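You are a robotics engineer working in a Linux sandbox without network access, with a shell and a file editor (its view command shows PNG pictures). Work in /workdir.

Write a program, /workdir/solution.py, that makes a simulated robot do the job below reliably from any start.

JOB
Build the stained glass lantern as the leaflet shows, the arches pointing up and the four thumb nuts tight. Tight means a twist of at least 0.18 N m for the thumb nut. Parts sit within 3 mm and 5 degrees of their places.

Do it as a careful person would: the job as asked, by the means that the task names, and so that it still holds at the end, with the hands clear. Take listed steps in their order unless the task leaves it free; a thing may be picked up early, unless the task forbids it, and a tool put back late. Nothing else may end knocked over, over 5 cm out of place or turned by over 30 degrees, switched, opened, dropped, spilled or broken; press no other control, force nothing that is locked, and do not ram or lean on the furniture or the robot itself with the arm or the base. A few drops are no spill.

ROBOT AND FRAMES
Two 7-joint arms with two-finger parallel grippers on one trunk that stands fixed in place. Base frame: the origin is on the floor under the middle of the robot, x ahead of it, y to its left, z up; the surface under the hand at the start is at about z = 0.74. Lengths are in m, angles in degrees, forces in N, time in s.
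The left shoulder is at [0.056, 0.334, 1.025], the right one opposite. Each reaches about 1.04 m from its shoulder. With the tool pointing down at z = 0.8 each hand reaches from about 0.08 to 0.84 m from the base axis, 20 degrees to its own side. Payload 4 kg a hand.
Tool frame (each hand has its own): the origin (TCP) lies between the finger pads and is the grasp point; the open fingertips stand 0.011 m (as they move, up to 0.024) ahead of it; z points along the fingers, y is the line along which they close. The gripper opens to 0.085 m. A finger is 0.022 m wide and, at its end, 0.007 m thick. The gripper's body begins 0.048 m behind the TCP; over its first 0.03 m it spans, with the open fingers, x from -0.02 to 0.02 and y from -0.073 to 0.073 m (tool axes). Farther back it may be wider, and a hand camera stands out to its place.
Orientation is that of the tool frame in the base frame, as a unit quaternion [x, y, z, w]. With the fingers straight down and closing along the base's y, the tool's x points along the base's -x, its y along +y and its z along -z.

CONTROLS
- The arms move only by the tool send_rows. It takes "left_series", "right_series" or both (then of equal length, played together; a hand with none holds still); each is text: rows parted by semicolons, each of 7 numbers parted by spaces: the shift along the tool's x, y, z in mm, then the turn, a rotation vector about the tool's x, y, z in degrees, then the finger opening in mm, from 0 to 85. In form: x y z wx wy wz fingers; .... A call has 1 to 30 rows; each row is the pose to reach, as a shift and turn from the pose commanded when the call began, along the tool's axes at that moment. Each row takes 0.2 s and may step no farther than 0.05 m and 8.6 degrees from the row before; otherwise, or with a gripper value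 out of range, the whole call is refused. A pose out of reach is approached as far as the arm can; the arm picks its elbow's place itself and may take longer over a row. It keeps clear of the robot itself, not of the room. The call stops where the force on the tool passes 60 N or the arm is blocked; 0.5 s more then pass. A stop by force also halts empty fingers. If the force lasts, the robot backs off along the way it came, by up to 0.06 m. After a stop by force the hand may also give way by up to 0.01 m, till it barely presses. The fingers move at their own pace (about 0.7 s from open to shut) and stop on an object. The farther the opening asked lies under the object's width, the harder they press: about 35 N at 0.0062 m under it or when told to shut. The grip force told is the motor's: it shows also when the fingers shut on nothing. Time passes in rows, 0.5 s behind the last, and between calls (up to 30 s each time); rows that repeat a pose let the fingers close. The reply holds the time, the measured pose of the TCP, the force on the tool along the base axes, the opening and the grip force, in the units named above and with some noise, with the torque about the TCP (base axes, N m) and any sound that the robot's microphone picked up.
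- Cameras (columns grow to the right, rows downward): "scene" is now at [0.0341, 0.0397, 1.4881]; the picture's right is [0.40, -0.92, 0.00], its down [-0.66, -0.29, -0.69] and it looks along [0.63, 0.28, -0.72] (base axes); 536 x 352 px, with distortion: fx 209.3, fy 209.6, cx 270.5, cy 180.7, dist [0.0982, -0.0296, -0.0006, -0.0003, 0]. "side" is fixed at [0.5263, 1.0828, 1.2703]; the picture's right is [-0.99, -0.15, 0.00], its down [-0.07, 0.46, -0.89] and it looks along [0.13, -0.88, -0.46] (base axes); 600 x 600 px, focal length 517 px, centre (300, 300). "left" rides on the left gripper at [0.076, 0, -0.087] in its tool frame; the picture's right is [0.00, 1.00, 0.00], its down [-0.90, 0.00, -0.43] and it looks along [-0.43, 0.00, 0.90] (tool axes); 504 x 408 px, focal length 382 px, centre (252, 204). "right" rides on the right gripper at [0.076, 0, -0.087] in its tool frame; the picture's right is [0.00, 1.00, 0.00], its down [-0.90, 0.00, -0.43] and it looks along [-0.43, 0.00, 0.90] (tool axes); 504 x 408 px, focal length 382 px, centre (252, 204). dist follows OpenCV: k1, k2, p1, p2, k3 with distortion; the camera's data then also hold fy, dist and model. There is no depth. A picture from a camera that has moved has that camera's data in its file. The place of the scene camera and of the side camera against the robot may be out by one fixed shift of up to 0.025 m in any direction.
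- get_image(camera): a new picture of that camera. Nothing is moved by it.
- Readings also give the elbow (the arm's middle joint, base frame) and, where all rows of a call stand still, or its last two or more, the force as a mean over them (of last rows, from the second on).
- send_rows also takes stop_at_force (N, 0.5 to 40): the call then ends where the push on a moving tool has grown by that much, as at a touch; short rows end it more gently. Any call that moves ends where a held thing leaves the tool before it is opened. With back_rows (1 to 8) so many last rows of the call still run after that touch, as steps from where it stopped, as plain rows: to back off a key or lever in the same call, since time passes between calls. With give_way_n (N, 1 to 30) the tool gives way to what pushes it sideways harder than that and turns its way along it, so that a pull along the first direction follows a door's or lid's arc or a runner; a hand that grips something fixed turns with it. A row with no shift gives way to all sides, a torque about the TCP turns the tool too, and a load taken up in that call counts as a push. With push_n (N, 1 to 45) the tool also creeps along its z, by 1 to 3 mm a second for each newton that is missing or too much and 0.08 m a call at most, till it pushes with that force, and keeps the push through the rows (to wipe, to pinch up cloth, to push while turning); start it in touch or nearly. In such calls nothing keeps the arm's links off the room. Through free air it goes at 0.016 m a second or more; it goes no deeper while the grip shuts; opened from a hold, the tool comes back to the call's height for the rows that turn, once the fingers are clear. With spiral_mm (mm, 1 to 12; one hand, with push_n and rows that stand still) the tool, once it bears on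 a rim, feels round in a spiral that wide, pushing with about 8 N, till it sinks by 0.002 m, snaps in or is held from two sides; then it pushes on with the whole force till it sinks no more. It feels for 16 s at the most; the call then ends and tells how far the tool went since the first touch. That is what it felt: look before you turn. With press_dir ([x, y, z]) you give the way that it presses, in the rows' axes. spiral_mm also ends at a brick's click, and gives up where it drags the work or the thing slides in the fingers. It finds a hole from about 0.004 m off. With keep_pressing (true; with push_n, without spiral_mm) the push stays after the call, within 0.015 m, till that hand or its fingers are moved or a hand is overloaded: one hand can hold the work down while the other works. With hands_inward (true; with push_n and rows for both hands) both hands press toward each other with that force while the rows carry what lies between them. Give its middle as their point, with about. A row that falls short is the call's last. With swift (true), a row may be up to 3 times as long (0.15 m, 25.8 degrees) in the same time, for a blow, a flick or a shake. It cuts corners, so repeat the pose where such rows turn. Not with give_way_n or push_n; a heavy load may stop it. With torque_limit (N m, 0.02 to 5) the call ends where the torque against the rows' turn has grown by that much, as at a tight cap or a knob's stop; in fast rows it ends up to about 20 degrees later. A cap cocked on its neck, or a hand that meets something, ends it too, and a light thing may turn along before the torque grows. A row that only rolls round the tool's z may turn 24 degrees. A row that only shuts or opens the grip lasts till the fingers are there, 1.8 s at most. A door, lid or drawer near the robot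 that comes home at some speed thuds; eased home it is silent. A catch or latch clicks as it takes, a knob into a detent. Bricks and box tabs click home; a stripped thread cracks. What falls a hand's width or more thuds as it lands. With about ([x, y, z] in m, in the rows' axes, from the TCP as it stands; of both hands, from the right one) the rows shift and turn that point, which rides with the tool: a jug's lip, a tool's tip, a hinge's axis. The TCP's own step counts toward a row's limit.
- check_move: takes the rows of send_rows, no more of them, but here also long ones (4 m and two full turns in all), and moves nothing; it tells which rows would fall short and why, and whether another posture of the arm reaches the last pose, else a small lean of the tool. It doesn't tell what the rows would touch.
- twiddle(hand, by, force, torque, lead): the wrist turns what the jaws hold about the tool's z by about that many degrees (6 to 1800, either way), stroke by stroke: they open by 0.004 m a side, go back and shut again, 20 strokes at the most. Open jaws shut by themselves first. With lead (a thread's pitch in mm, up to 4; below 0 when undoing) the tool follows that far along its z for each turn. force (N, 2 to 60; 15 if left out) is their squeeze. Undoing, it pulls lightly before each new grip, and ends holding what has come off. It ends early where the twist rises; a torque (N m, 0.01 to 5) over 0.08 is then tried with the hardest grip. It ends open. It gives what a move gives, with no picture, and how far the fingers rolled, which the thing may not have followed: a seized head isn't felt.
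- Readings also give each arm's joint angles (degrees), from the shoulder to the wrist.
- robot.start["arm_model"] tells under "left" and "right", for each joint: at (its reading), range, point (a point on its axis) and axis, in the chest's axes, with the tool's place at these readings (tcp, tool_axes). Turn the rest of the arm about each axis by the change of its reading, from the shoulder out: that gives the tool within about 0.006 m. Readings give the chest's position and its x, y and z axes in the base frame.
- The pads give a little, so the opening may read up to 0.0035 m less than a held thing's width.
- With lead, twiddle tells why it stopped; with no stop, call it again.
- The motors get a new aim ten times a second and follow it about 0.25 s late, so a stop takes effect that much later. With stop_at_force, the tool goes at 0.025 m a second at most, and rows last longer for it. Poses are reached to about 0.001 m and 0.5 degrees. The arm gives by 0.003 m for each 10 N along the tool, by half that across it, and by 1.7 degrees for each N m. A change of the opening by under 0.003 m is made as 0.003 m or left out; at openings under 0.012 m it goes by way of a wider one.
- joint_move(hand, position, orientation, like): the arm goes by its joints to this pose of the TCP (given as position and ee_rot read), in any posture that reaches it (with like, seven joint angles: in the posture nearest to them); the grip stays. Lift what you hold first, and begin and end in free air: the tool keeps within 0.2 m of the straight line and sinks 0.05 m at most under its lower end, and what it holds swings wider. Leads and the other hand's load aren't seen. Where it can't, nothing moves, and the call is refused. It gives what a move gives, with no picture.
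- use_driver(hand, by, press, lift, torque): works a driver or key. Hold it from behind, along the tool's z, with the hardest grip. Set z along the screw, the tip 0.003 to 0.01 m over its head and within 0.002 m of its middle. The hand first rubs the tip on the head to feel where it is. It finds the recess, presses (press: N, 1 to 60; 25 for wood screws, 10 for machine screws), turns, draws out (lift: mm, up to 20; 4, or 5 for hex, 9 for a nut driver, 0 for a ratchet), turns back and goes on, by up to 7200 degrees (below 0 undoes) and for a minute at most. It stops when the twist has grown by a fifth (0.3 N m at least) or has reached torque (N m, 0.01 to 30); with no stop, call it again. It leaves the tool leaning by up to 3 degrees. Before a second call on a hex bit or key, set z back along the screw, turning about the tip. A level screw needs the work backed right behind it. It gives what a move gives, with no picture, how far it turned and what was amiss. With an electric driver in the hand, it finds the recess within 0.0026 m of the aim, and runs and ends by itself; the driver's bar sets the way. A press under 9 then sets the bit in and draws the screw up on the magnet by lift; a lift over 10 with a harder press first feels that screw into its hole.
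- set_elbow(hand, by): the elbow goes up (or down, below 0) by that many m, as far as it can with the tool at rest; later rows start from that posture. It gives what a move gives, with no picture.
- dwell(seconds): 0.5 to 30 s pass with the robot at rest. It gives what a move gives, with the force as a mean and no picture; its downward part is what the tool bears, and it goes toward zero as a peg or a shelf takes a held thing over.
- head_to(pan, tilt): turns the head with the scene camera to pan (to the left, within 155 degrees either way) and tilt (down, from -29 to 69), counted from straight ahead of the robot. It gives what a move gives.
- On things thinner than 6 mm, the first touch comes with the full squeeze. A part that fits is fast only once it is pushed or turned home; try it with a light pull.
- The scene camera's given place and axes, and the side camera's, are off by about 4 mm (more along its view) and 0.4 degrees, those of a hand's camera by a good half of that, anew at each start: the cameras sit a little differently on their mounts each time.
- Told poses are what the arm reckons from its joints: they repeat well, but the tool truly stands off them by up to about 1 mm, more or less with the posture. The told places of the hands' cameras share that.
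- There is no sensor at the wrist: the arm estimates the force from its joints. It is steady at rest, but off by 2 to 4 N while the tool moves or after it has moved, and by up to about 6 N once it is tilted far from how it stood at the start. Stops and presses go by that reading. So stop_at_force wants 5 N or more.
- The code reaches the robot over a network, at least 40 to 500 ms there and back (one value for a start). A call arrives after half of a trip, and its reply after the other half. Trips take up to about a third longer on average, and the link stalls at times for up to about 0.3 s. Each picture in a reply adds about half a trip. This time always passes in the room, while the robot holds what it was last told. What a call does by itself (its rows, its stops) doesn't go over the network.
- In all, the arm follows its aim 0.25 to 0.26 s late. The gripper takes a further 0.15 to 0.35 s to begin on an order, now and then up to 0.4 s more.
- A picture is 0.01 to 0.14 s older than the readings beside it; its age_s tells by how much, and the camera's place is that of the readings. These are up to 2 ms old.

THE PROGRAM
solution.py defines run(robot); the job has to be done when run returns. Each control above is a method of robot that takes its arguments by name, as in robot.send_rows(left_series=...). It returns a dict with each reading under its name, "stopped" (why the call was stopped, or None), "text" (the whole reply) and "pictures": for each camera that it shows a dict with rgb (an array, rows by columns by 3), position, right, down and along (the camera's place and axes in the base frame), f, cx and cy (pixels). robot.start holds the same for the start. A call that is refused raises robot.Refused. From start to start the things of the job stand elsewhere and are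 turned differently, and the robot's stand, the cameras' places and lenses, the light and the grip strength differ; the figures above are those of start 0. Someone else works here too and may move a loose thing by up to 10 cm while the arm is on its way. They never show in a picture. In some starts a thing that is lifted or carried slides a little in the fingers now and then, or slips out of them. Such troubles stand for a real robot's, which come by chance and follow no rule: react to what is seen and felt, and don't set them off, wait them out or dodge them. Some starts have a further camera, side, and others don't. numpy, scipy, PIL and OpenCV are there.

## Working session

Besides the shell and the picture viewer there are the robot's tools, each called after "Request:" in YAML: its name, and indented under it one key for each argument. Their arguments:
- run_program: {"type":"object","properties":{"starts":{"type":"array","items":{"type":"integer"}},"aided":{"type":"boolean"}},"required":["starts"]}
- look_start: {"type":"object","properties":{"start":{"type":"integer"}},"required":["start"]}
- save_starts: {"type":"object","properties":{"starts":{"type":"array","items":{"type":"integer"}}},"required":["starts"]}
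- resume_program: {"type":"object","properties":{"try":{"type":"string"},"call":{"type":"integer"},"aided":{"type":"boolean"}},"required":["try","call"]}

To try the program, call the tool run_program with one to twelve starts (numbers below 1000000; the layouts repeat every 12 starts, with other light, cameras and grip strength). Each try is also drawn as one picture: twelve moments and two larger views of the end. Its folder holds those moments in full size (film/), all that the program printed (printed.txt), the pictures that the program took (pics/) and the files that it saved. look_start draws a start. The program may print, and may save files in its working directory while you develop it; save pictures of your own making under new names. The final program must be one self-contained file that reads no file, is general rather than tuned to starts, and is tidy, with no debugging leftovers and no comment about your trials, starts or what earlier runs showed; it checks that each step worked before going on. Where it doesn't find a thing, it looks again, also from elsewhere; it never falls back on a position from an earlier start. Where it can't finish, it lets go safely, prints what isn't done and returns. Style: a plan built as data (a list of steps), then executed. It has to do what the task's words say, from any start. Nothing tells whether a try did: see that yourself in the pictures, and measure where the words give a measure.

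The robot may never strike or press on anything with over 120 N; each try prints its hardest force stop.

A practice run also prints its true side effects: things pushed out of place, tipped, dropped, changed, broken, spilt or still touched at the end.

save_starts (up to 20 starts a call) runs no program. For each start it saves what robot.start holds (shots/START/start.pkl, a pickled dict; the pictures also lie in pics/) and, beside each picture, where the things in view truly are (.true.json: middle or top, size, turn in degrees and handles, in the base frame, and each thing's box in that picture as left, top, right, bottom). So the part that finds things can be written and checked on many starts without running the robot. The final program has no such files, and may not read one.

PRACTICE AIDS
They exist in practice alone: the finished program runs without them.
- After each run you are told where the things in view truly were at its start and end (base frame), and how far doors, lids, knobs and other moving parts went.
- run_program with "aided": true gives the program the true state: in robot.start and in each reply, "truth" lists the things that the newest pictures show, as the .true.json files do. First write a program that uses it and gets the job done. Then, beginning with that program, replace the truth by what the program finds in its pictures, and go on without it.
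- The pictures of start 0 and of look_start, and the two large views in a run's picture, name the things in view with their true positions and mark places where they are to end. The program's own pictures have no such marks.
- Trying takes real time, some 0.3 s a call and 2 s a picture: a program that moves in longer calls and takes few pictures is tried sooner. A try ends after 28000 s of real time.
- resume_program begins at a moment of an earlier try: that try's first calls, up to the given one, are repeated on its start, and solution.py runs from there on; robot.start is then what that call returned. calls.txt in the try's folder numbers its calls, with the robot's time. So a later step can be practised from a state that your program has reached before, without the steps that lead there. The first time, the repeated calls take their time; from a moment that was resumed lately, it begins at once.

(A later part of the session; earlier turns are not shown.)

```bash
cd /workdir && ls runs/022_start78* && tail -150 runs/022_start78/log.txt | cut -c1-190; cat dev/hook.py
```

```text
calls.txt
film
film.png
log.txt
pics
printed.txt
shots.pkl
solution.py
states.pkl
   see_load ('slide', array([-0.23,  0.06,  0.29,  0.12, -0.4 ,  0.01]))
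   lower ('22.0 went 19.30', 'F', array([ 0.3, -0.8,  5.9]), '')
   fit v147 thumb nut 0.94 n 89 d [-1.93 -1.79  0.02  0.    0.    0.  ] at [490.07 -93.79 740.02   0.     0.    75.  ]
   fit v148 thumb nut 0.85 n 96 d [ 0.11 -0.07 -0.23  0.    0.    0.  ] at [490.19 -93.85 739.77   0.     0.    75.  ]
   take ('left', 'tilt 0 roll 0 bend 55 spare 125 gap 25.6', array([-0.3,  0.1, -0.6]), array([ 56.9,  57.7,  26.1,  70.5, -26.4,  57.5,  17.5]), 'call', 559)
   >> send_rows stopped in row 5 (left hand): the held thing left the tool; the commanded pose is now the measured one | t 1558.7 call 560 [(array([491., -95., 793.]), 0.0), (array([ 429., -
!! TROUBLE in mount : the left arm was stopped: stopped in row 5 (left hand): the held thing left the tool; the commanded pose is now the measured one | call 560 v 149
* free_hands | call 560 v 149 t 1558.7
* find_again thumb nut | call 563 v 149 t 1565.0
   tell_top_from_bottom ('thumb nut', 1)
   search ('thumb nut', True, 'v149-153', 'mid', array([490.52, -94.71, 754.75]), 'lean 0 low 0.0', 'in', 'thumb nut', '')
   tell_top_from_bottom ('thumb nut', 1)
   search ('thumb nut', True, 'v154-158', 'mid', array([490.46, -94.91, 754.75]), 'lean 0 low 0.0', 'in', 'thumb nut', '')
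* mount thumb nut | call 584 v 159 t 1622.9
   fit v159 thumb nut 0.96 n 89 d [-2.31 -0.71 -0.02  0.    0.    0.  ] at [488.15 -95.62 739.98   0.     0.    -9.5 ]
   fit v160 thumb nut 0.92 n 97 d [ 0.33  0.23 -0.01  0.    0.   -0.  ] at [488.48 -95.39 739.99   0.     0.    -9.5 ]
   take ('left', 'tilt 0 roll 6 bend 55 spare 125 gap 25.6', array([-2.3, -1.8,  0.3]), array([ 58.3,  58. ,  28.4,  70.7, -28.4,  57.9,  13.2]), 'call', 592)
   fit v161 thumb nut 0.88 n 98 d [ 0.57  0.18  0.83  0.    0.69 -0.  ] at [669.09  24.94 896.28  -0.13  -0.45  -3.55]
   see_load ('slide', array([ 0.4 , -0.43, -1.05, -0.34, -0.6 ,  0.  ]))
   fit v161 base 0.78 n 943 d [-1.59 -1.32 -1.02  0.    0.   -0.15] at [623.93  71.8  739.28   0.     0.   176.34]
   fit v162 base 0.79 n 895 d [ 0.5   0.3  -0.62  0.    0.   -0.01] at [624.43  72.1  739.38   0.     0.   176.34]
   fit v163 base 0.78 n 869 d [-0.4  -0.34 -0.55  0.    0.    0.  ] at [624.03  71.76 739.45   0.     0.   176.34]
   align (array([-0.29,  0.07, -0.04,  0.3 ,  0.1 ,  0.12]), 'spare 21', array([-1.7,  0.3, -0.8]), 'call', 600)
   lower ('12.0 went 4.40', 'F', array([-2.3, -0.5,  0.7]), 'stopped in row 10 (left hand): the force on the tool changed by as much as was asked; the ')
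   >> stroke 0.35 rows 11  Tz -0.02 F [1.1, -0.9, -1.7] j7 95.4 gap 0.0256 grip 39.3 [0.6682, 0.0233, 0.8996] t 1674.7
   >> stroke 0.35 rows 24  Tz -0.05 F [-1.0, -0.2, 0.5] j7 89.4 gap 0.0256 grip 39.4 [0.6682, 0.0226, 0.8929] t 1686.2
   >> stroke 0.35 rows 24  Tz -0.03 F [0.5, -1.2, 2.5] j7 89.2 gap 0.0256 grip 39.8 [0.6684, 0.0232, 0.8938] t 1697.6
   >> stroke 0.35 rows 25  Tz -0.15 F [0.9, -1.7, 0.1] j7 97.2 gap 0.0256 grip 40.0 [0.6682, 0.0226, 0.8929] t 1709.2
   >> stroke 0.35 rows 25  Tz -0.11 F [-0.8, -0.5, 1.3] j7 96.9 gap 0.026 grip 39.8 [0.6681, 0.0228, 0.8932] t 1721.8
   >> stroke 0.35 rows 25  Tz -0.07 F [-2.1, -2.2, -0.1] j7 96.9 gap 0.0256 grip 39.8 [0.6683, 0.0234, 0.8928] t 1734.5
   >> stroke 0.35 rows 25  Tz -0.05 F [-0.6, -0.9, -0.1] j7 97.9 gap 0.0252 grip 39.8 [0.668, 0.0227, 0.8933] t 1746.5
   >> stroke 0.35 rows 25  Tz 0.01 F [-0.5, -3.7, -1.5] j7 96.7 gap 0.0256 grip 40.1 [0.6682, 0.0227, 0.8929] t 1759.3
   >> stroke 0.35 rows 25  Tz -0.09 F [-0.4, -0.2, 2.3] j7 97.7 gap 0.026 grip 39.6 [0.6682, 0.023, 0.8935] t 1771.0
   >> stroke 0.35 rows 25  Tz -0.03 F [-0.5, -2.8, -0.6] j7 97.1 gap 0.0256 grip 40.1 [0.668, 0.0224, 0.8929] t 1783.0
   >> stroke 0.35 rows 25  Tz -0.05 F [0.8, -2.1, -0.7] j7 97.6 gap 0.0252 grip 39.9 [0.6682, 0.0227, 0.8931] t 1794.8
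   >> stroke 0.35 rows 25 stopped in row 14  Tz -0.21 F [-1.2, 0.0, 1.0] j7 -11.5 gap 0.0256 grip 39.7 [0.6679, 0.0229, 0.8937] t 1804.4
   >> stroke 0.35 rows 30 stopped in row 3 ( Tz -0.05 F [-1.5, -0.4, -1.0] j7 -101.8 gap 0.0256 grip 39.7 [0.6683, 0.023, 0.8939] t 1809.9
   >> stroke 0.35 rows 30 stopped in row 3 ( Tz -0.26 F [-2.1, 0.0, -1.4] j7 -104.4 gap 0.0252 grip 39.1 [0.6681, 0.0235, 0.8942] t 1813.9
   >> stroke 0.35 rows 30 stopped in row 3 ( Tz -0.41 F [-1.6, 0.8, -1.9] j7 -104.5 gap 0.0252 grip 39.5 [0.6683, 0.0228, 0.8934] t 1818.0
   fit v164 base 0.82 n 364 d [ 0.54 -0.26 -0.5  -0.    0.   -0.32] at [624.57  71.5  739.5   -0.     0.   176.02]
   fit v164 thumb nut 0.99 n 70 d [-0.17  0.24 -0.62 -0.17 -0.07  0.  ] at [667.09  22.65 865.88  -0.17  -0.07 176.02]
* mount roof | call 634 v 165 t 1824.1
   fit v165 roof 0.95 n 193 d [ 1.67 -1.56 -0.21 -0.   -0.   -0.  ] at [ 859.83 -142.79  739.79    0.     -0.     -0.  ]
   fit v166 roof 0.99 n 181 d [-0.31 -0.2   0.33 -0.    0.   -0.  ] at [ 859.52 -142.99  740.33    0.     -0.     -0.  ]
   take ('right', 'tilt 30 roll 2 bend 35 spare 73 gap 17.6', array([ 1.5, -0.6,  0.6]), array([ -4.5,  72.3, -53.1,  52. ,  66.8,  47.4, -28.7]), 'call', 642)
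   >> send_rows stopped in row 8 (right hand): the held thing left the tool; the commanded pose is now the measured one | t 1852.4 call 644 [(array([ 429.,  540., 1099.]), 84.8), (array([741
   ~~ {'heard': 'thud'} call 644
!! TROUBLE in mount : the right arm was stopped: stopped in row 8 (right hand): the held thing left the tool; the commanded pose is now the measured one | call 644 v 167
* free_hands | call 644 v 167 t 1852.4
* find_again roof | call 647 v 167 t 1858.0
   tell_top_from_bottom ('roof', 115)
   search ('roof', True, 'v167-171', 'mid', array([719.19, -73.  , 762.21]), 'lean 115 low 0.0', 'in', 'roof', '')
   tell_top_from_bottom ('roof', 116)
   search ('roof', True, 'v172-176', 'mid', array([719.36, -73.16, 761.63]), 'lean 116 low 0.0', 'in', 'roof', '')
* mount roof | call 667 v 177 t 1913.1
* pick_up roof | call 667 v 177 t 1913.1
   fit v177 roof 0.46 n 309 d [-0.36 -0.53 -0.61  0.    0.    0.1 ] at [708.74 -43.49 776.43 109.63  37.24 -71.24]
!! TROUBLE in take : the roof is not where it was | call 669 v 178
* free_hands | call 669 v 178 t 1925.3
* find_again roof | call 671 v 178 t 1930.1
   tell_top_from_bottom ('roof', 115)
   search ('roof', True, 'v178-182', 'mid', array([719.2 , -72.88, 762.12]), 'lean 115 low 0.0', 'in', 'roof', '')
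   tell_top_from_bottom ('roof', 116)
   search ('roof', True, 'v183-187', 'mid', array([719.22, -73.13, 761.62]), 'lean 116 low 0.0', 'in', 'roof', '')
* mount roof | call 691 v 188 t 1982.2
* pick_up roof | call 691 v 188 t 1982.2
   fit v188 roof 0.58 n 233 d [ 0.18 -0.22 -0.21 -0.   -0.    0.13] at [709.07 -43.17 776.81 109.52  37.52 -71.09]
   fit v189 roof 0.46 n 223 d [ 0.2  -0.35  0.21 -0.   -0.   -0.19] at [709.36 -43.48 777.23 109.64  37.16 -71.28]
!! TROUBLE in take : the roof is not where it was | call 696 v 190
* free_hands | call 696 v 190 t 2006.3
* find_again roof | call 698 v 190 t 2011.1
   tell_top_from_bottom ('roof', 115)
   search ('roof', True, 'v190-194', 'mid', array([719.04, -73.08, 761.92]), 'lean 115 low 0.0', 'in', 'roof', '')
   tell_top_from_bottom ('roof', 116)
   search ('roof', True, 'v195-199', 'mid', array([719.16, -73.24, 761.63]), 'lean 116 low 0.0', 'in', 'roof', '')
* mount roof | call 718 v 200 t 2062.6
* pick_up roof | call 718 v 200 t 2062.6
   fit v200 roof 0.65 n 201 d [-0.06 -0.17  0.72 -0.   -0.   -0.21] at [708.96 -43.16 777.74 109.74  36.77 -71.47]
   fit v201 roof 0.69 n 192 d [ 0.53 -0.78  0.65 -0.   -0.    0.31] at [709.33 -43.99 777.66 109.54  37.37 -71.16]
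   take ('right', 'tilt 32 roll -78 bend 90 spare 6 gap 18.0', array([ 1.7, -2.4,  0.8]), array([ -0.5,  88. , -68.7,  16.7,  37.4,  88.7, -85.1]), 'call', 725)
* set_down right | call 726 v 202 t 2090.7
   fit v202 roof 0.64 n 47 d [-0.15 -0.14 -1.11  0.01  0.56  0.  ] at [ 451.5  -116.43  804.95  -30.14  111.55   15.41]
   best v202 roof 0.72 d [-0.01 -0.14 -1.03  0.08 -0.26  1.12]
   see_load ('slide', array([-0.39,  0.14, -0.48, -0.  , -0.56,  0.01]))
   lower ('22.0 went 18.40', 'F', array([-0.4, -0.2,  2.5]), 'stopped in row 16 (right hand): the force on the tool changed by as much as was asked; the')
* find_again roof | call 733 v 203 t 2112.6
   tell_top_from_bottom ('roof', 116)
   search ('roof', True, 'v203-207', 'mid', array([ 485.1 , -114.68,  761.77]), 'lean 116 low 0.0', 'in', 'roof', '')
   tell_top_from_bottom ('roof', 116)
   search ('roof', True, 'v208-212', 'mid', array([ 484.96, -114.92,  761.69]), 'lean 116 low 0.0', 'in', 'roof', '')
* pick_up roof | call 753 v 213 t 2166.6
   fit v213 roof 0.61 n 233 d [-0.27 -0.12 -0.53  0.   -0.   -0.13] at [ 455.83 -128.72  776.5   -49.56  104.48   25.38]
   fit v214 roof 0.51 n 224 d [ 0.33 -0.01 -0.08  0.   -0.    0.18] at [ 456.2  -128.82  776.94  -49.89  104.33   25.56]
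   take ('right', 'tilt 0 roll -2 bend 40 spare 231 gap 17.6', array([-0.7,  0. ,  0.1]), array([ 18.4,  46.4, -13.1,  95.3,  14.8,  39.7, -13.7]), 'call', 760)
* set_down right | call 761 v 215 t 2195.8
   fit v215 roof 0.53 n 66 d [-0.03 -0.14 -0.43  0.01  0.67  0.01] at [ 442.68 -132.31  804.13  -81.7    81.23   45.35]
   best v215 roof 0.58 d [-0.04 -0.09 -0.99  0.06  2.47  0.13]
   see_load ('slide', array([ 0.55,  0.15,  0.24,  0.  , -0.67,  0.01]))
   lower ('22.0 went 19.70', 'F', array([-0.6, -1.2,  5.4]), '')
* find_again roof | call 768 v 216 t 2213.3
   tell_top_from_bottom ('roof', 115)
   search ('roof', True, 'v216-220', 'mid', array([ 473.99, -114.37,  762.14]), 'lean 115 low 0.0', 'in', 'roof', '')
   tell_top_from_bottom ('roof', 115)
   search ('roof', True, 'v221-225', 'mid', array([ 473.96, -114.64,  762.17]), 'lean 115 low 0.0', 'in', 'roof', '')
* pick_up roof | call 788 v 226 t 2265.9
   fit v226 roof 0.63 n 232 d [-0.1  -0.37 -1.58 -0.    0.   -0.11] at [ 456.98 -142.34  775.52  -97.78   60.39   58.3 ]
   fit v227 roof 0.51 n 223 d [ 0.03  0.17 -0.77  0.   -0.    0.1 ] at [ 457.06 -142.2   776.33  -97.88   60.23   58.4 ]
   take ('right', 'tilt 1 roll 30 bend 37 spare 246 gap 17.6', array([-1. , -0.6,  1.5]), array([ 12.4,  47.5, -25.6,  98.1,  28.7,  40.4,   5.8]), 'call', 795)
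* set_down right | call 796 v 228 t 2294.4
   fit v228 roof 0.54 n 61 d [ 0.12 -0.08  0.11  0.01  1.05 -0.  ] at [ 451.29 -132.3   803.49  -81.34   80.74   45.57]
   best v228 roof 0.61 d [-0.03 -0.08 -0.26  0.07  2.9  -0.09]
   see_load ('slide', array([ 1.13,  0.08,  0.28, -0.  , -1.05,  0.01]))
   lower ('22.0 went 18.80', 'F', array([-1.9, -0.4,  6.3]), '')
* find_again roof | call 803 v 229 t 2311.8
   tell_top_from_bottom ('roof', 115)
   search ('roof', True, 'v229-233', 'mid', array([ 474.4 , -109.62,  762.11]), 'lean 115 low 0.0', 'in', 'roof', '')
   tell_top_from_bottom ('roof', 115)
   search ('roof', True, 'v234-238', 'mid', array([ 474.36, -109.64,  762.14]), 'lean 115 low 0.0', 'in', 'roof', '')
* pick_up roof | call 823 v 239 t 2364.6
   fit v239 roof 0.58 n 233 d [-0.3   0.03 -1.39 -0.    0.   -0.17] at [ 451.47 -132.44  775.7   -81.74   80.85   45.31]
   fit v240 roof 0.54 n 224 d [ 0.1  -0.18 -1.15  0.   -0.    0.14] at [ 451.62 -132.67  775.94  -81.93   80.66   45.45]
   take ('right', 'tilt 1 roll 16 bend 37 spare 243 gap 17.6', array([ 0.3, -1.3,  1. ]), array([ 10.2,  48.7, -29.4,  97.5,  32.9,  41.6, -10.8]), 'call', 830)
* set_down right | call 831 v 241 t 2393.4
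   fit v241 roof 0.66 n 65 d [ 0.02 -0.12 -0.16  0.01  0.83  0.  ] at [ 451.24 -132.75  803.9   -81.77   80.79   45.5 ]
   best v241 roof 0.62 d [-0.06 -0.11 -0.5   0.09  2.21 -0.09]
   see_load ('slide', array([ 0.86,  0.12,  0.09, -0.  , -0.83,  0.01]))
   lower ('22.0 went 19.30', 'F', array([ 0. , -0.8,  2.9]), 'stopped in row 16 (right hand): the force on the tool changed by as much as was asked; the')
* find_again roof | call 838 v 242 t 2410.5
   tell_top_from_bottom ('roof', 115)
   search ('roof', True, 'v242-246', 'mid', array([ 474.99, -109.16,  762.08]), 'lean 115 low 0.0', 'in', 'roof', '')
   tell_top_from_bottom ('roof', 115)
   search ('roof', True, 'v247-251', 'mid', array([ 474.9 , -109.22,  762.06]), 'lean 115 low 0.0', 'in', 'roof', '')
* pick_up roof | call 858 v 252 t 2463.2
   fit v252 roof 0.61 n 232 d [-0.13 -0.13 -1.47 -0.    0.   -0.27] at [ 452.36 -132.31  775.61  -82.36   80.38   45.7 ]
   fit v253 roof 0.50 n 223 d [ 0.02  0.15 -0.61  0.   -0.    0.23] at [ 452.47 -132.25  776.48  -82.68   80.06   45.92]
   take ('right', 'tilt 1 roll 17 bend 37 spare 243 gap 17.6', array([-1.3, -1.5,  1.8]), array([  7.3,  50.5, -35.2,  97.2,  39.5,  44.2, -15.5]), 'call', 865)
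* set_down right | call 866 v 254 t 2491.8
   fit v254 roof 0.48 n 65 d [-0.02 -0.12 -0.28  0.    0.65  0.01] at [ 451.31 -132.27  804.73  -81.86   81.37   45.63]
   best v254 roof 0.60 d [-0.12 -0.12 -0.66  0.11  2.28 -0.32]
   see_load ('slide', array([ 1.7 , -0.2 ,  0.44, -0.33, -2.28, -0.04]))
   lower ('22.0 went 18.50', 'F', array([-0.9, -0.2,  1. ]), 'stopped in row 16 (right hand): the force on the tool changed by as much as was asked; the')
* find_again roof | call 873 v 255 t 2509.0
   tell_top_from_bottom ('roof', 115)
   search ('roof', True, 'v255-259', 'mid', array([ 474.26, -110.09,  762.11]), 'lean 115 low 0.0', 'in', 'roof', '')
   tell_top_from_bottom ('roof', 115)
   search ('roof', True, 'v260-264', 'mid', array([ 474.11, -110.17,  762.13]), 'lean 115 low 0.0', 'in', 'roof', '')
!! TROUBLE in mount : no arm can bring the roof to its place | call 893 v 265
* finish | call 893 v 265 t 2561.7
* free_hands | call 893 v 265 t 2561.7
cpu 226 calls 894 pics 265


# ======== dev hooks
QUICK=False
import pickle as _pk, time as _tm, traceback as _tb
np.set_printoptions(precision=2, suppress=True, linewidth=200)
_LOG=[]; _SH=[]; _ST={'n':0,'call':0,'b':None,'quiet':0}
def log(*a):
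    _LOG.append(' '.join(str(x) for x in a))
def _six(p): return np.r_[p[:3,3],turn_of(p)]
def _xy(p):
    s,y=swing_and_yaw(p); return np.r_[p[:3,3],s[:2],y]
def _F(a): return a.reading('force')
_vi=View.__init__
def _view_init(s,pic,arm):
    _vi(s,pic,arm); s.n=len(_SH)
    b=_ST['b']
    _SH.append(dict(pic={**pic,'rgb':cv2.imencode('.jpg',pic['rgb'],[1,97,cv2.IMWRITE_JPEG_SAMPLING_FACTOR,cv2.IMWRITE_JPEG_SAMPLING_FACTOR_444])[1]},h=arm.name,tag='',r={k:v for k,v in arm.rig.reading.items() if k not in('pictures','text','truth')},
        mount=arm.mount_error.copy(),mount0=arm.mount,grip=arm.grip,cal=arm.calibrated,call=_ST['call'],truth=_ST.get('truth'),things=[(p.kind.name,p.name,s.tool@inverse(arm.grip) if p is arm.load else p.pose.copy(),p is arm.load) for p in b.bench.pieces if p.kind.name!='hand'],fits=[]))
View.__init__=_view_init
_fit=fit
def fit(thing,views,others,spread=ON_TABLE,frame=None,*a,**k):
    p0=thing.pose.copy(); s=_fit(thing,views,others,spread,frame,*a,**k)
    if not _ST['quiet']:
        F=shift(*p0[:3,3]) if frame is None else frame
        log('   fit v%d'%views[0].n,thing.name,'%.2f'%s,'n',len(views[0].edges_of(thing,others)),'d',_six(inverse(F)@thing.pose@inverse(p0)@F),'at',_xy(thing.pose))
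        _SH[views[0].n]['fits'].append((thing.name,[(p.kind.name,p.pose.copy()) for p in thing.pieces]))
    return s
def _wrap(cls,name,show=None,quiet=False,head=False):
    f=getattr(cls,name)
    def g(s,*a,**k):
        _ST['quiet']+=quiet
        if show is None or head: log('*',name,*[x.name if hasattr(x,'name') else x.part if hasattr(x,'part') else '' for x in a],'| call',_ST['call'],'v',len(_SH),'t',_ST['b'].rig.reading['time'])
        try: r=f(s,*a,**k)
        except Trouble as e:
            if not getattr(e,'seen',0): e.seen=1; log('!! TROUBLE in',name,':',e,'| call',_ST['call'],'v',len(_SH))
            raise
        finally: _ST['quiet']-=quiet
        if show: log('  ',name,show(s,r,*a,**k))
        return r
    setattr(cls,name,g)
for _n in ('mount','study_base','study_rack','survey','draw','sight_rods','free_hands','find_again','set_down','hand_over','pick_up','finish','bring_base_within_reach'):
    if hasattr(Builder,_n): _wrap(Builder,_n)
_wrap(Bench,'seek',lambda s,r,t,*a,**k:(t.name,r,_xy(t.pose)),quiet=True)
def _srch(s,r,t,V,*a):
    if r:
        for v in V: _SH[v.n]['fits'].append((t.name,[(t.kind.name,t.pose.copy())]))
    return t.name,r,'v%d-%d'%(V[0].n,V[-1].n),'mid',t.middle,'lean %.0f low %.1f'%(lean_of(t.pose),t.lowest-TABLE),'in',s.carrier(t).name,getattr(s,'_merits','')
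_wrap(Bench,'search',_srch,quiet=True)
_wrap(Bench,'name_panes',lambda s,r,*a:[(p.name,p.place[:2].round()) for p in s.all_of(PANE)])
_wrap(Bench,'tell_top_from_bottom',lambda s,r,t,*a:(t.name,round(lean_of(t.pose))))
_wrap(Bench,'face_front',lambda s,r,*a:(r,_xy(s.base.pose)))
_wrap(Arm,'lower',lambda s,r,d,*a,**k:('%.1f went %.2f'%(d,r),'F',_F(s),(s.rig.reading['stopped'] or '')[:90]))
_wrap(Builder,'take',lambda s,r,t,h:(h.arm.name,'tilt %.0f roll %.0f bend %.0f spare %.0f gap %.1f'%(lean_of(h.arm.pose@DOWNWARD),h.arm.roll(h.arm.pose),h.arm.bend(h.arm.pose),h.arm.spare_reach(h.arm.pose),h.arm.gap),_F(h.arm),h.arm.reading('joint angles'),'call',_ST['call']))
_wrap(Builder,'align',lambda s,r,a,t,h,*x,**k:(_six(inverse(s.base.pose@shift(z=h)@t)@a.load.pose),'spare %.0f'%a.spare_reach(a.pose),_F(a),'call',_ST['call']))
_wrap(Builder,'see_load',lambda s,r,a,v:('slide',_six(a.hold.grip@inverse(a.grip))))
_bf=best_fit
def best_fit(thing,views,*a,**k):
    p0=thing.pose; _ST['quiet']+=1; r=_bf(thing,views,*a,**k); _ST['quiet']-=1
    F=k.get('frame'); F=shift(*p0[:3,3]) if F is None else F
    if not _ST['quiet']: log('   best v%d'%views[0].n,thing.name,'%.2f'%r,'d',_six(inverse(F)@thing.pose@inverse(p0)@F))
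    return r
_cal=calibrate
def calibrate(*a):
    _cal(*a); log('   calib',_six(a[0].mount_error))
_call=Rig.call
_KEYS={'time','stopped','text','pictures','truth','fingers rolled','strokes'}
def _rcall(s,control,**k):
    r=_call(s,control,**k); R=s.reading
    if control=='joint_move': log('   >> joint_move',r,R[k['hand']+'_joint angles'],'t',R['time'])
    elif 'torque_limit' in k:
        h=[x for x in k if 'series' in x][0][:-7]; log('   >> stroke',k['torque_limit'],'rows',k[h+'_series'].count(';')+1,(r or '')[:18],'Tz',R[h+'_wrist_torque'][2],'F',R[h+'_force'],'j7',R[h+'_joint angles'][6],'gap',R[h+'_finger_gap'],'grip',R[h+'_gripper_force'],R[h+'_position'],'t',R['time'])
    elif r and k.get('stop_at_force') not in (7,): log('   >>',control,r[:160],'| t',R['time'],'call',_ST['call'],[(a.pose[:3,3].round(),a.gap) for a in s.arms])
    elif k.get('stop_at_force')==35: log('   drag',[(_F(a),a.gap) for a in s.arms])
    new=[x for x in R if x not in _KEYS and not x.startswith(('left','right','chest','head','stopped in'))]
    if new: log('   ~~',{x:R[x] for x in new},'call',_ST['call'])
    return r
Rig.call=_rcall
def _state(b):
    P=b.bench.pieces; ix=lambda t:P.index(t) if t in P else None
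    arms=[dict({k:v for k,v in vars(a).items() if k not in('rig','load','hold')},load=ix(a.load),hold=a.hold and {k:v for k,v in vars(a.hold).items() if k!='arm'}) for a in b.rig.arms]
    return _pk.dumps(dict(pieces=[(p.kind.name,p.name,p.pose,[ix(r) for r in p.riders]) for p in P],things=[ix(t) for t in b.bench.things],arms=arms,lost=[ix(t) for t in b.lost],
        bare=np.packbits(b.bench.bare) if b.bench.bare is not None else None,reading={k:v for k,v in b.rig.reading.items() if k not in('pictures','truth')},step=_ST.get('step'),front=b.front_known,failed=b.bench.failed_grasps))
_STATES={}
_att=attempt
def attempt(b,step):
    _ST['step']=PLAN.index(step) if step in PLAN else -1; _STATES[_ST['call']]=_state(b); return _att(b,step)
def _keep(name):
    f=getattr(Builder,name)
    def g(b,*a,**k):
        _STATES.setdefault(_ST['call'],_state(b)); return f(b,*a,**k)
    setattr(Builder,name,g)
for _n in ('free_hands','pick_for','hand_over','set_down','insert'): _keep(_n)
_bi_init=Builder.__init__
def _binit(s,*a): _ST['b']=s; _bi_init(s,*a)
Builder.__init__=_binit
PLAN=[Step(s.text,getattr(Builder,s.action.__name__),s.arguments) for s in PLAN]
class _Proxy:
    def __init__(s,r): s._r=r
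    def __getattr__(s,n):
        f=getattr(s._r,n)
        if n in('start','Refused'): return f
        def g(**k):
            _ST['call']+=1; r=f(**k)
            if n=='get_image': _ST['truth']=r.get('truth')
            return r
        return g
_run=run
def run(robot):
    t0=_tm.process_time()
    try: _run(_Proxy(robot))
    except BaseException:
        log(_tb.format_exc()[-1500:]); print(_tb.format_exc()[-300:])
    log('cpu',round(_tm.process_time()-t0),'calls',_ST['call'],'pics',len(_SH))
    open('log.txt','w').write('\n'.join(_LOG)+'\n'); _pk.dump(_SH,open('shots.pkl','wb')); _pk.dump(_STATES,open('states.pkl','wb'))
```

```bash
cd /workdir && sed -i '1i import os' dev/t_load.py && (OMP_NUM_THREADS=1 python3 dev/t_load.py pane 022 021 > /tmp/t_load.txt 2>&1 &) ; cat dev/plan.py; cat dev/ov.py
```

```text
# offline: worlds of the 12 layouts
exec(open('/workdir/dev/lib.py').read())
class FR:
    class Refused(Exception): pass
    def __init__(s,n): s.start=pickle.load(open(f'/workdir/shots/{n}/start.pkl','rb'))
def world(n):
    b=Builder(FR(n),SEATS)
    try:
        th,bare=pickle.load(open(f'/tmp/W{n}.pkl','rb')); K={k.name:k for k,_ in KIT}
        for k,p in th: t=new_thing(K[k]); t.move_to(p); b.bench.things.append(t)
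        b.bench.chart=Chart([],*TABLE_AREA); b.bench.bare=bare
    except FileNotFoundError:
        S=pickle.load(open(f'/workdir/runs/009_start{n}/shots.pkl','rb'))
        b.bench.take_stock(views_of(S))
        pickle.dump(([(t.kind.name,t.pose) for t in b.bench.things],b.bench.bare),open(f'/tmp/W{n}.pkl','wb'))
    T=truth(n)
    for p in b.bench.all_of(PANE): p.name=min([t for t in T if 'pane' in t['name']],key=lambda t:norm(np.array(t['centre'][:2])*1000-p.place[:2]))['name']
    tb=[t for t in T if 'base' in t['name']][0]; b.base.pose=placed(*b.base.place,tb['yaw'])
    for a in b.rig.arms: a.calibrated=True
    return b
if __name__=='__main__':
    for n in range(12): b=world(n); print(n,b.base.place,[p.name for p in b.bench.all_of(PANE)],flush=True)
# python3 dev/ov.py RUN v1 v2 ... : overlays of the fits made in these views
exec(open('/workdir/dev/lib.py').read())
KINDS={k.name:k for k in list(globals().values()) if isinstance(k,Kind)}
def shots(run):
    S=pickle.load(open(sorted(glob.glob(f'/workdir/runs/{run}*/shots.pkl'),key=len)[0],'rb'))
    return S
def getview(s):
    if s['pic']['rgb'].ndim<3: s['pic']['rgb']=cv2.imdecode(s['pic']['rgb'],1)
    a=FakeArm(s['h']); a.mount_error=s['mount']; a.calibrated=s['cal']
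    T=[Thing(KINDS[k],p,n) for k,n,p,l in s['things']]
    a.load=next((t for t,x in zip(T,s['things']) if x[3]),None)
    return views_of([s],{s['h']:a})[0],T
def fitted(s):
    v,T=getview(s); out=[]
    for name,pcs in s['fits']:
        for k,p in pcs:
            t=min([t for t in T if t.kind.name==k],key=lambda t:norm(t.place-p[:3,3]),default=None)
            if t is None: t=Thing(KINDS[k],p); T.append(t)
            t.pose=p
            if t not in out: out.append(t)
    if v.load: v.load_solids=v.load.solids(1)
    return v,T,out
if __name__=='__main__':
    import argparse
    a=argparse.ArgumentParser();a.add_argument('run');a.add_argument('i',nargs='*',type=int);a.add_argument('-c',type=int,default=3);a.add_argument('-s',type=float,default=1.2);a.add_argument('-n',action='store_true');a.add_argument('--crop',type=int,nargs=4)
    a=a.parse_args();S=shots(a.run);ims=[]
    for i in a.i:
        v,T,out=fitted(S[i])
        im=overlay(v,out,T,a.s,False) if out and not a.n else cv2.resize((255*(v.rgb[:,:,::-1]/255)**.8).astype(np.uint8),None,fx=a.s,fy=a.s,interpolation=cv2.INTER_CUBIC)
        if a.crop: c=(np.array(a.crop)*a.s).astype(int); im=im[c[1]:c[3],c[0]:c[2]].copy()
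        cv2.putText(im,str(i),(3,14),0,0.5,(0,255,255),1); ims.append(im)
    mont(ims,min(a.c,len(ims)),'/workdir/v/m.png')
```

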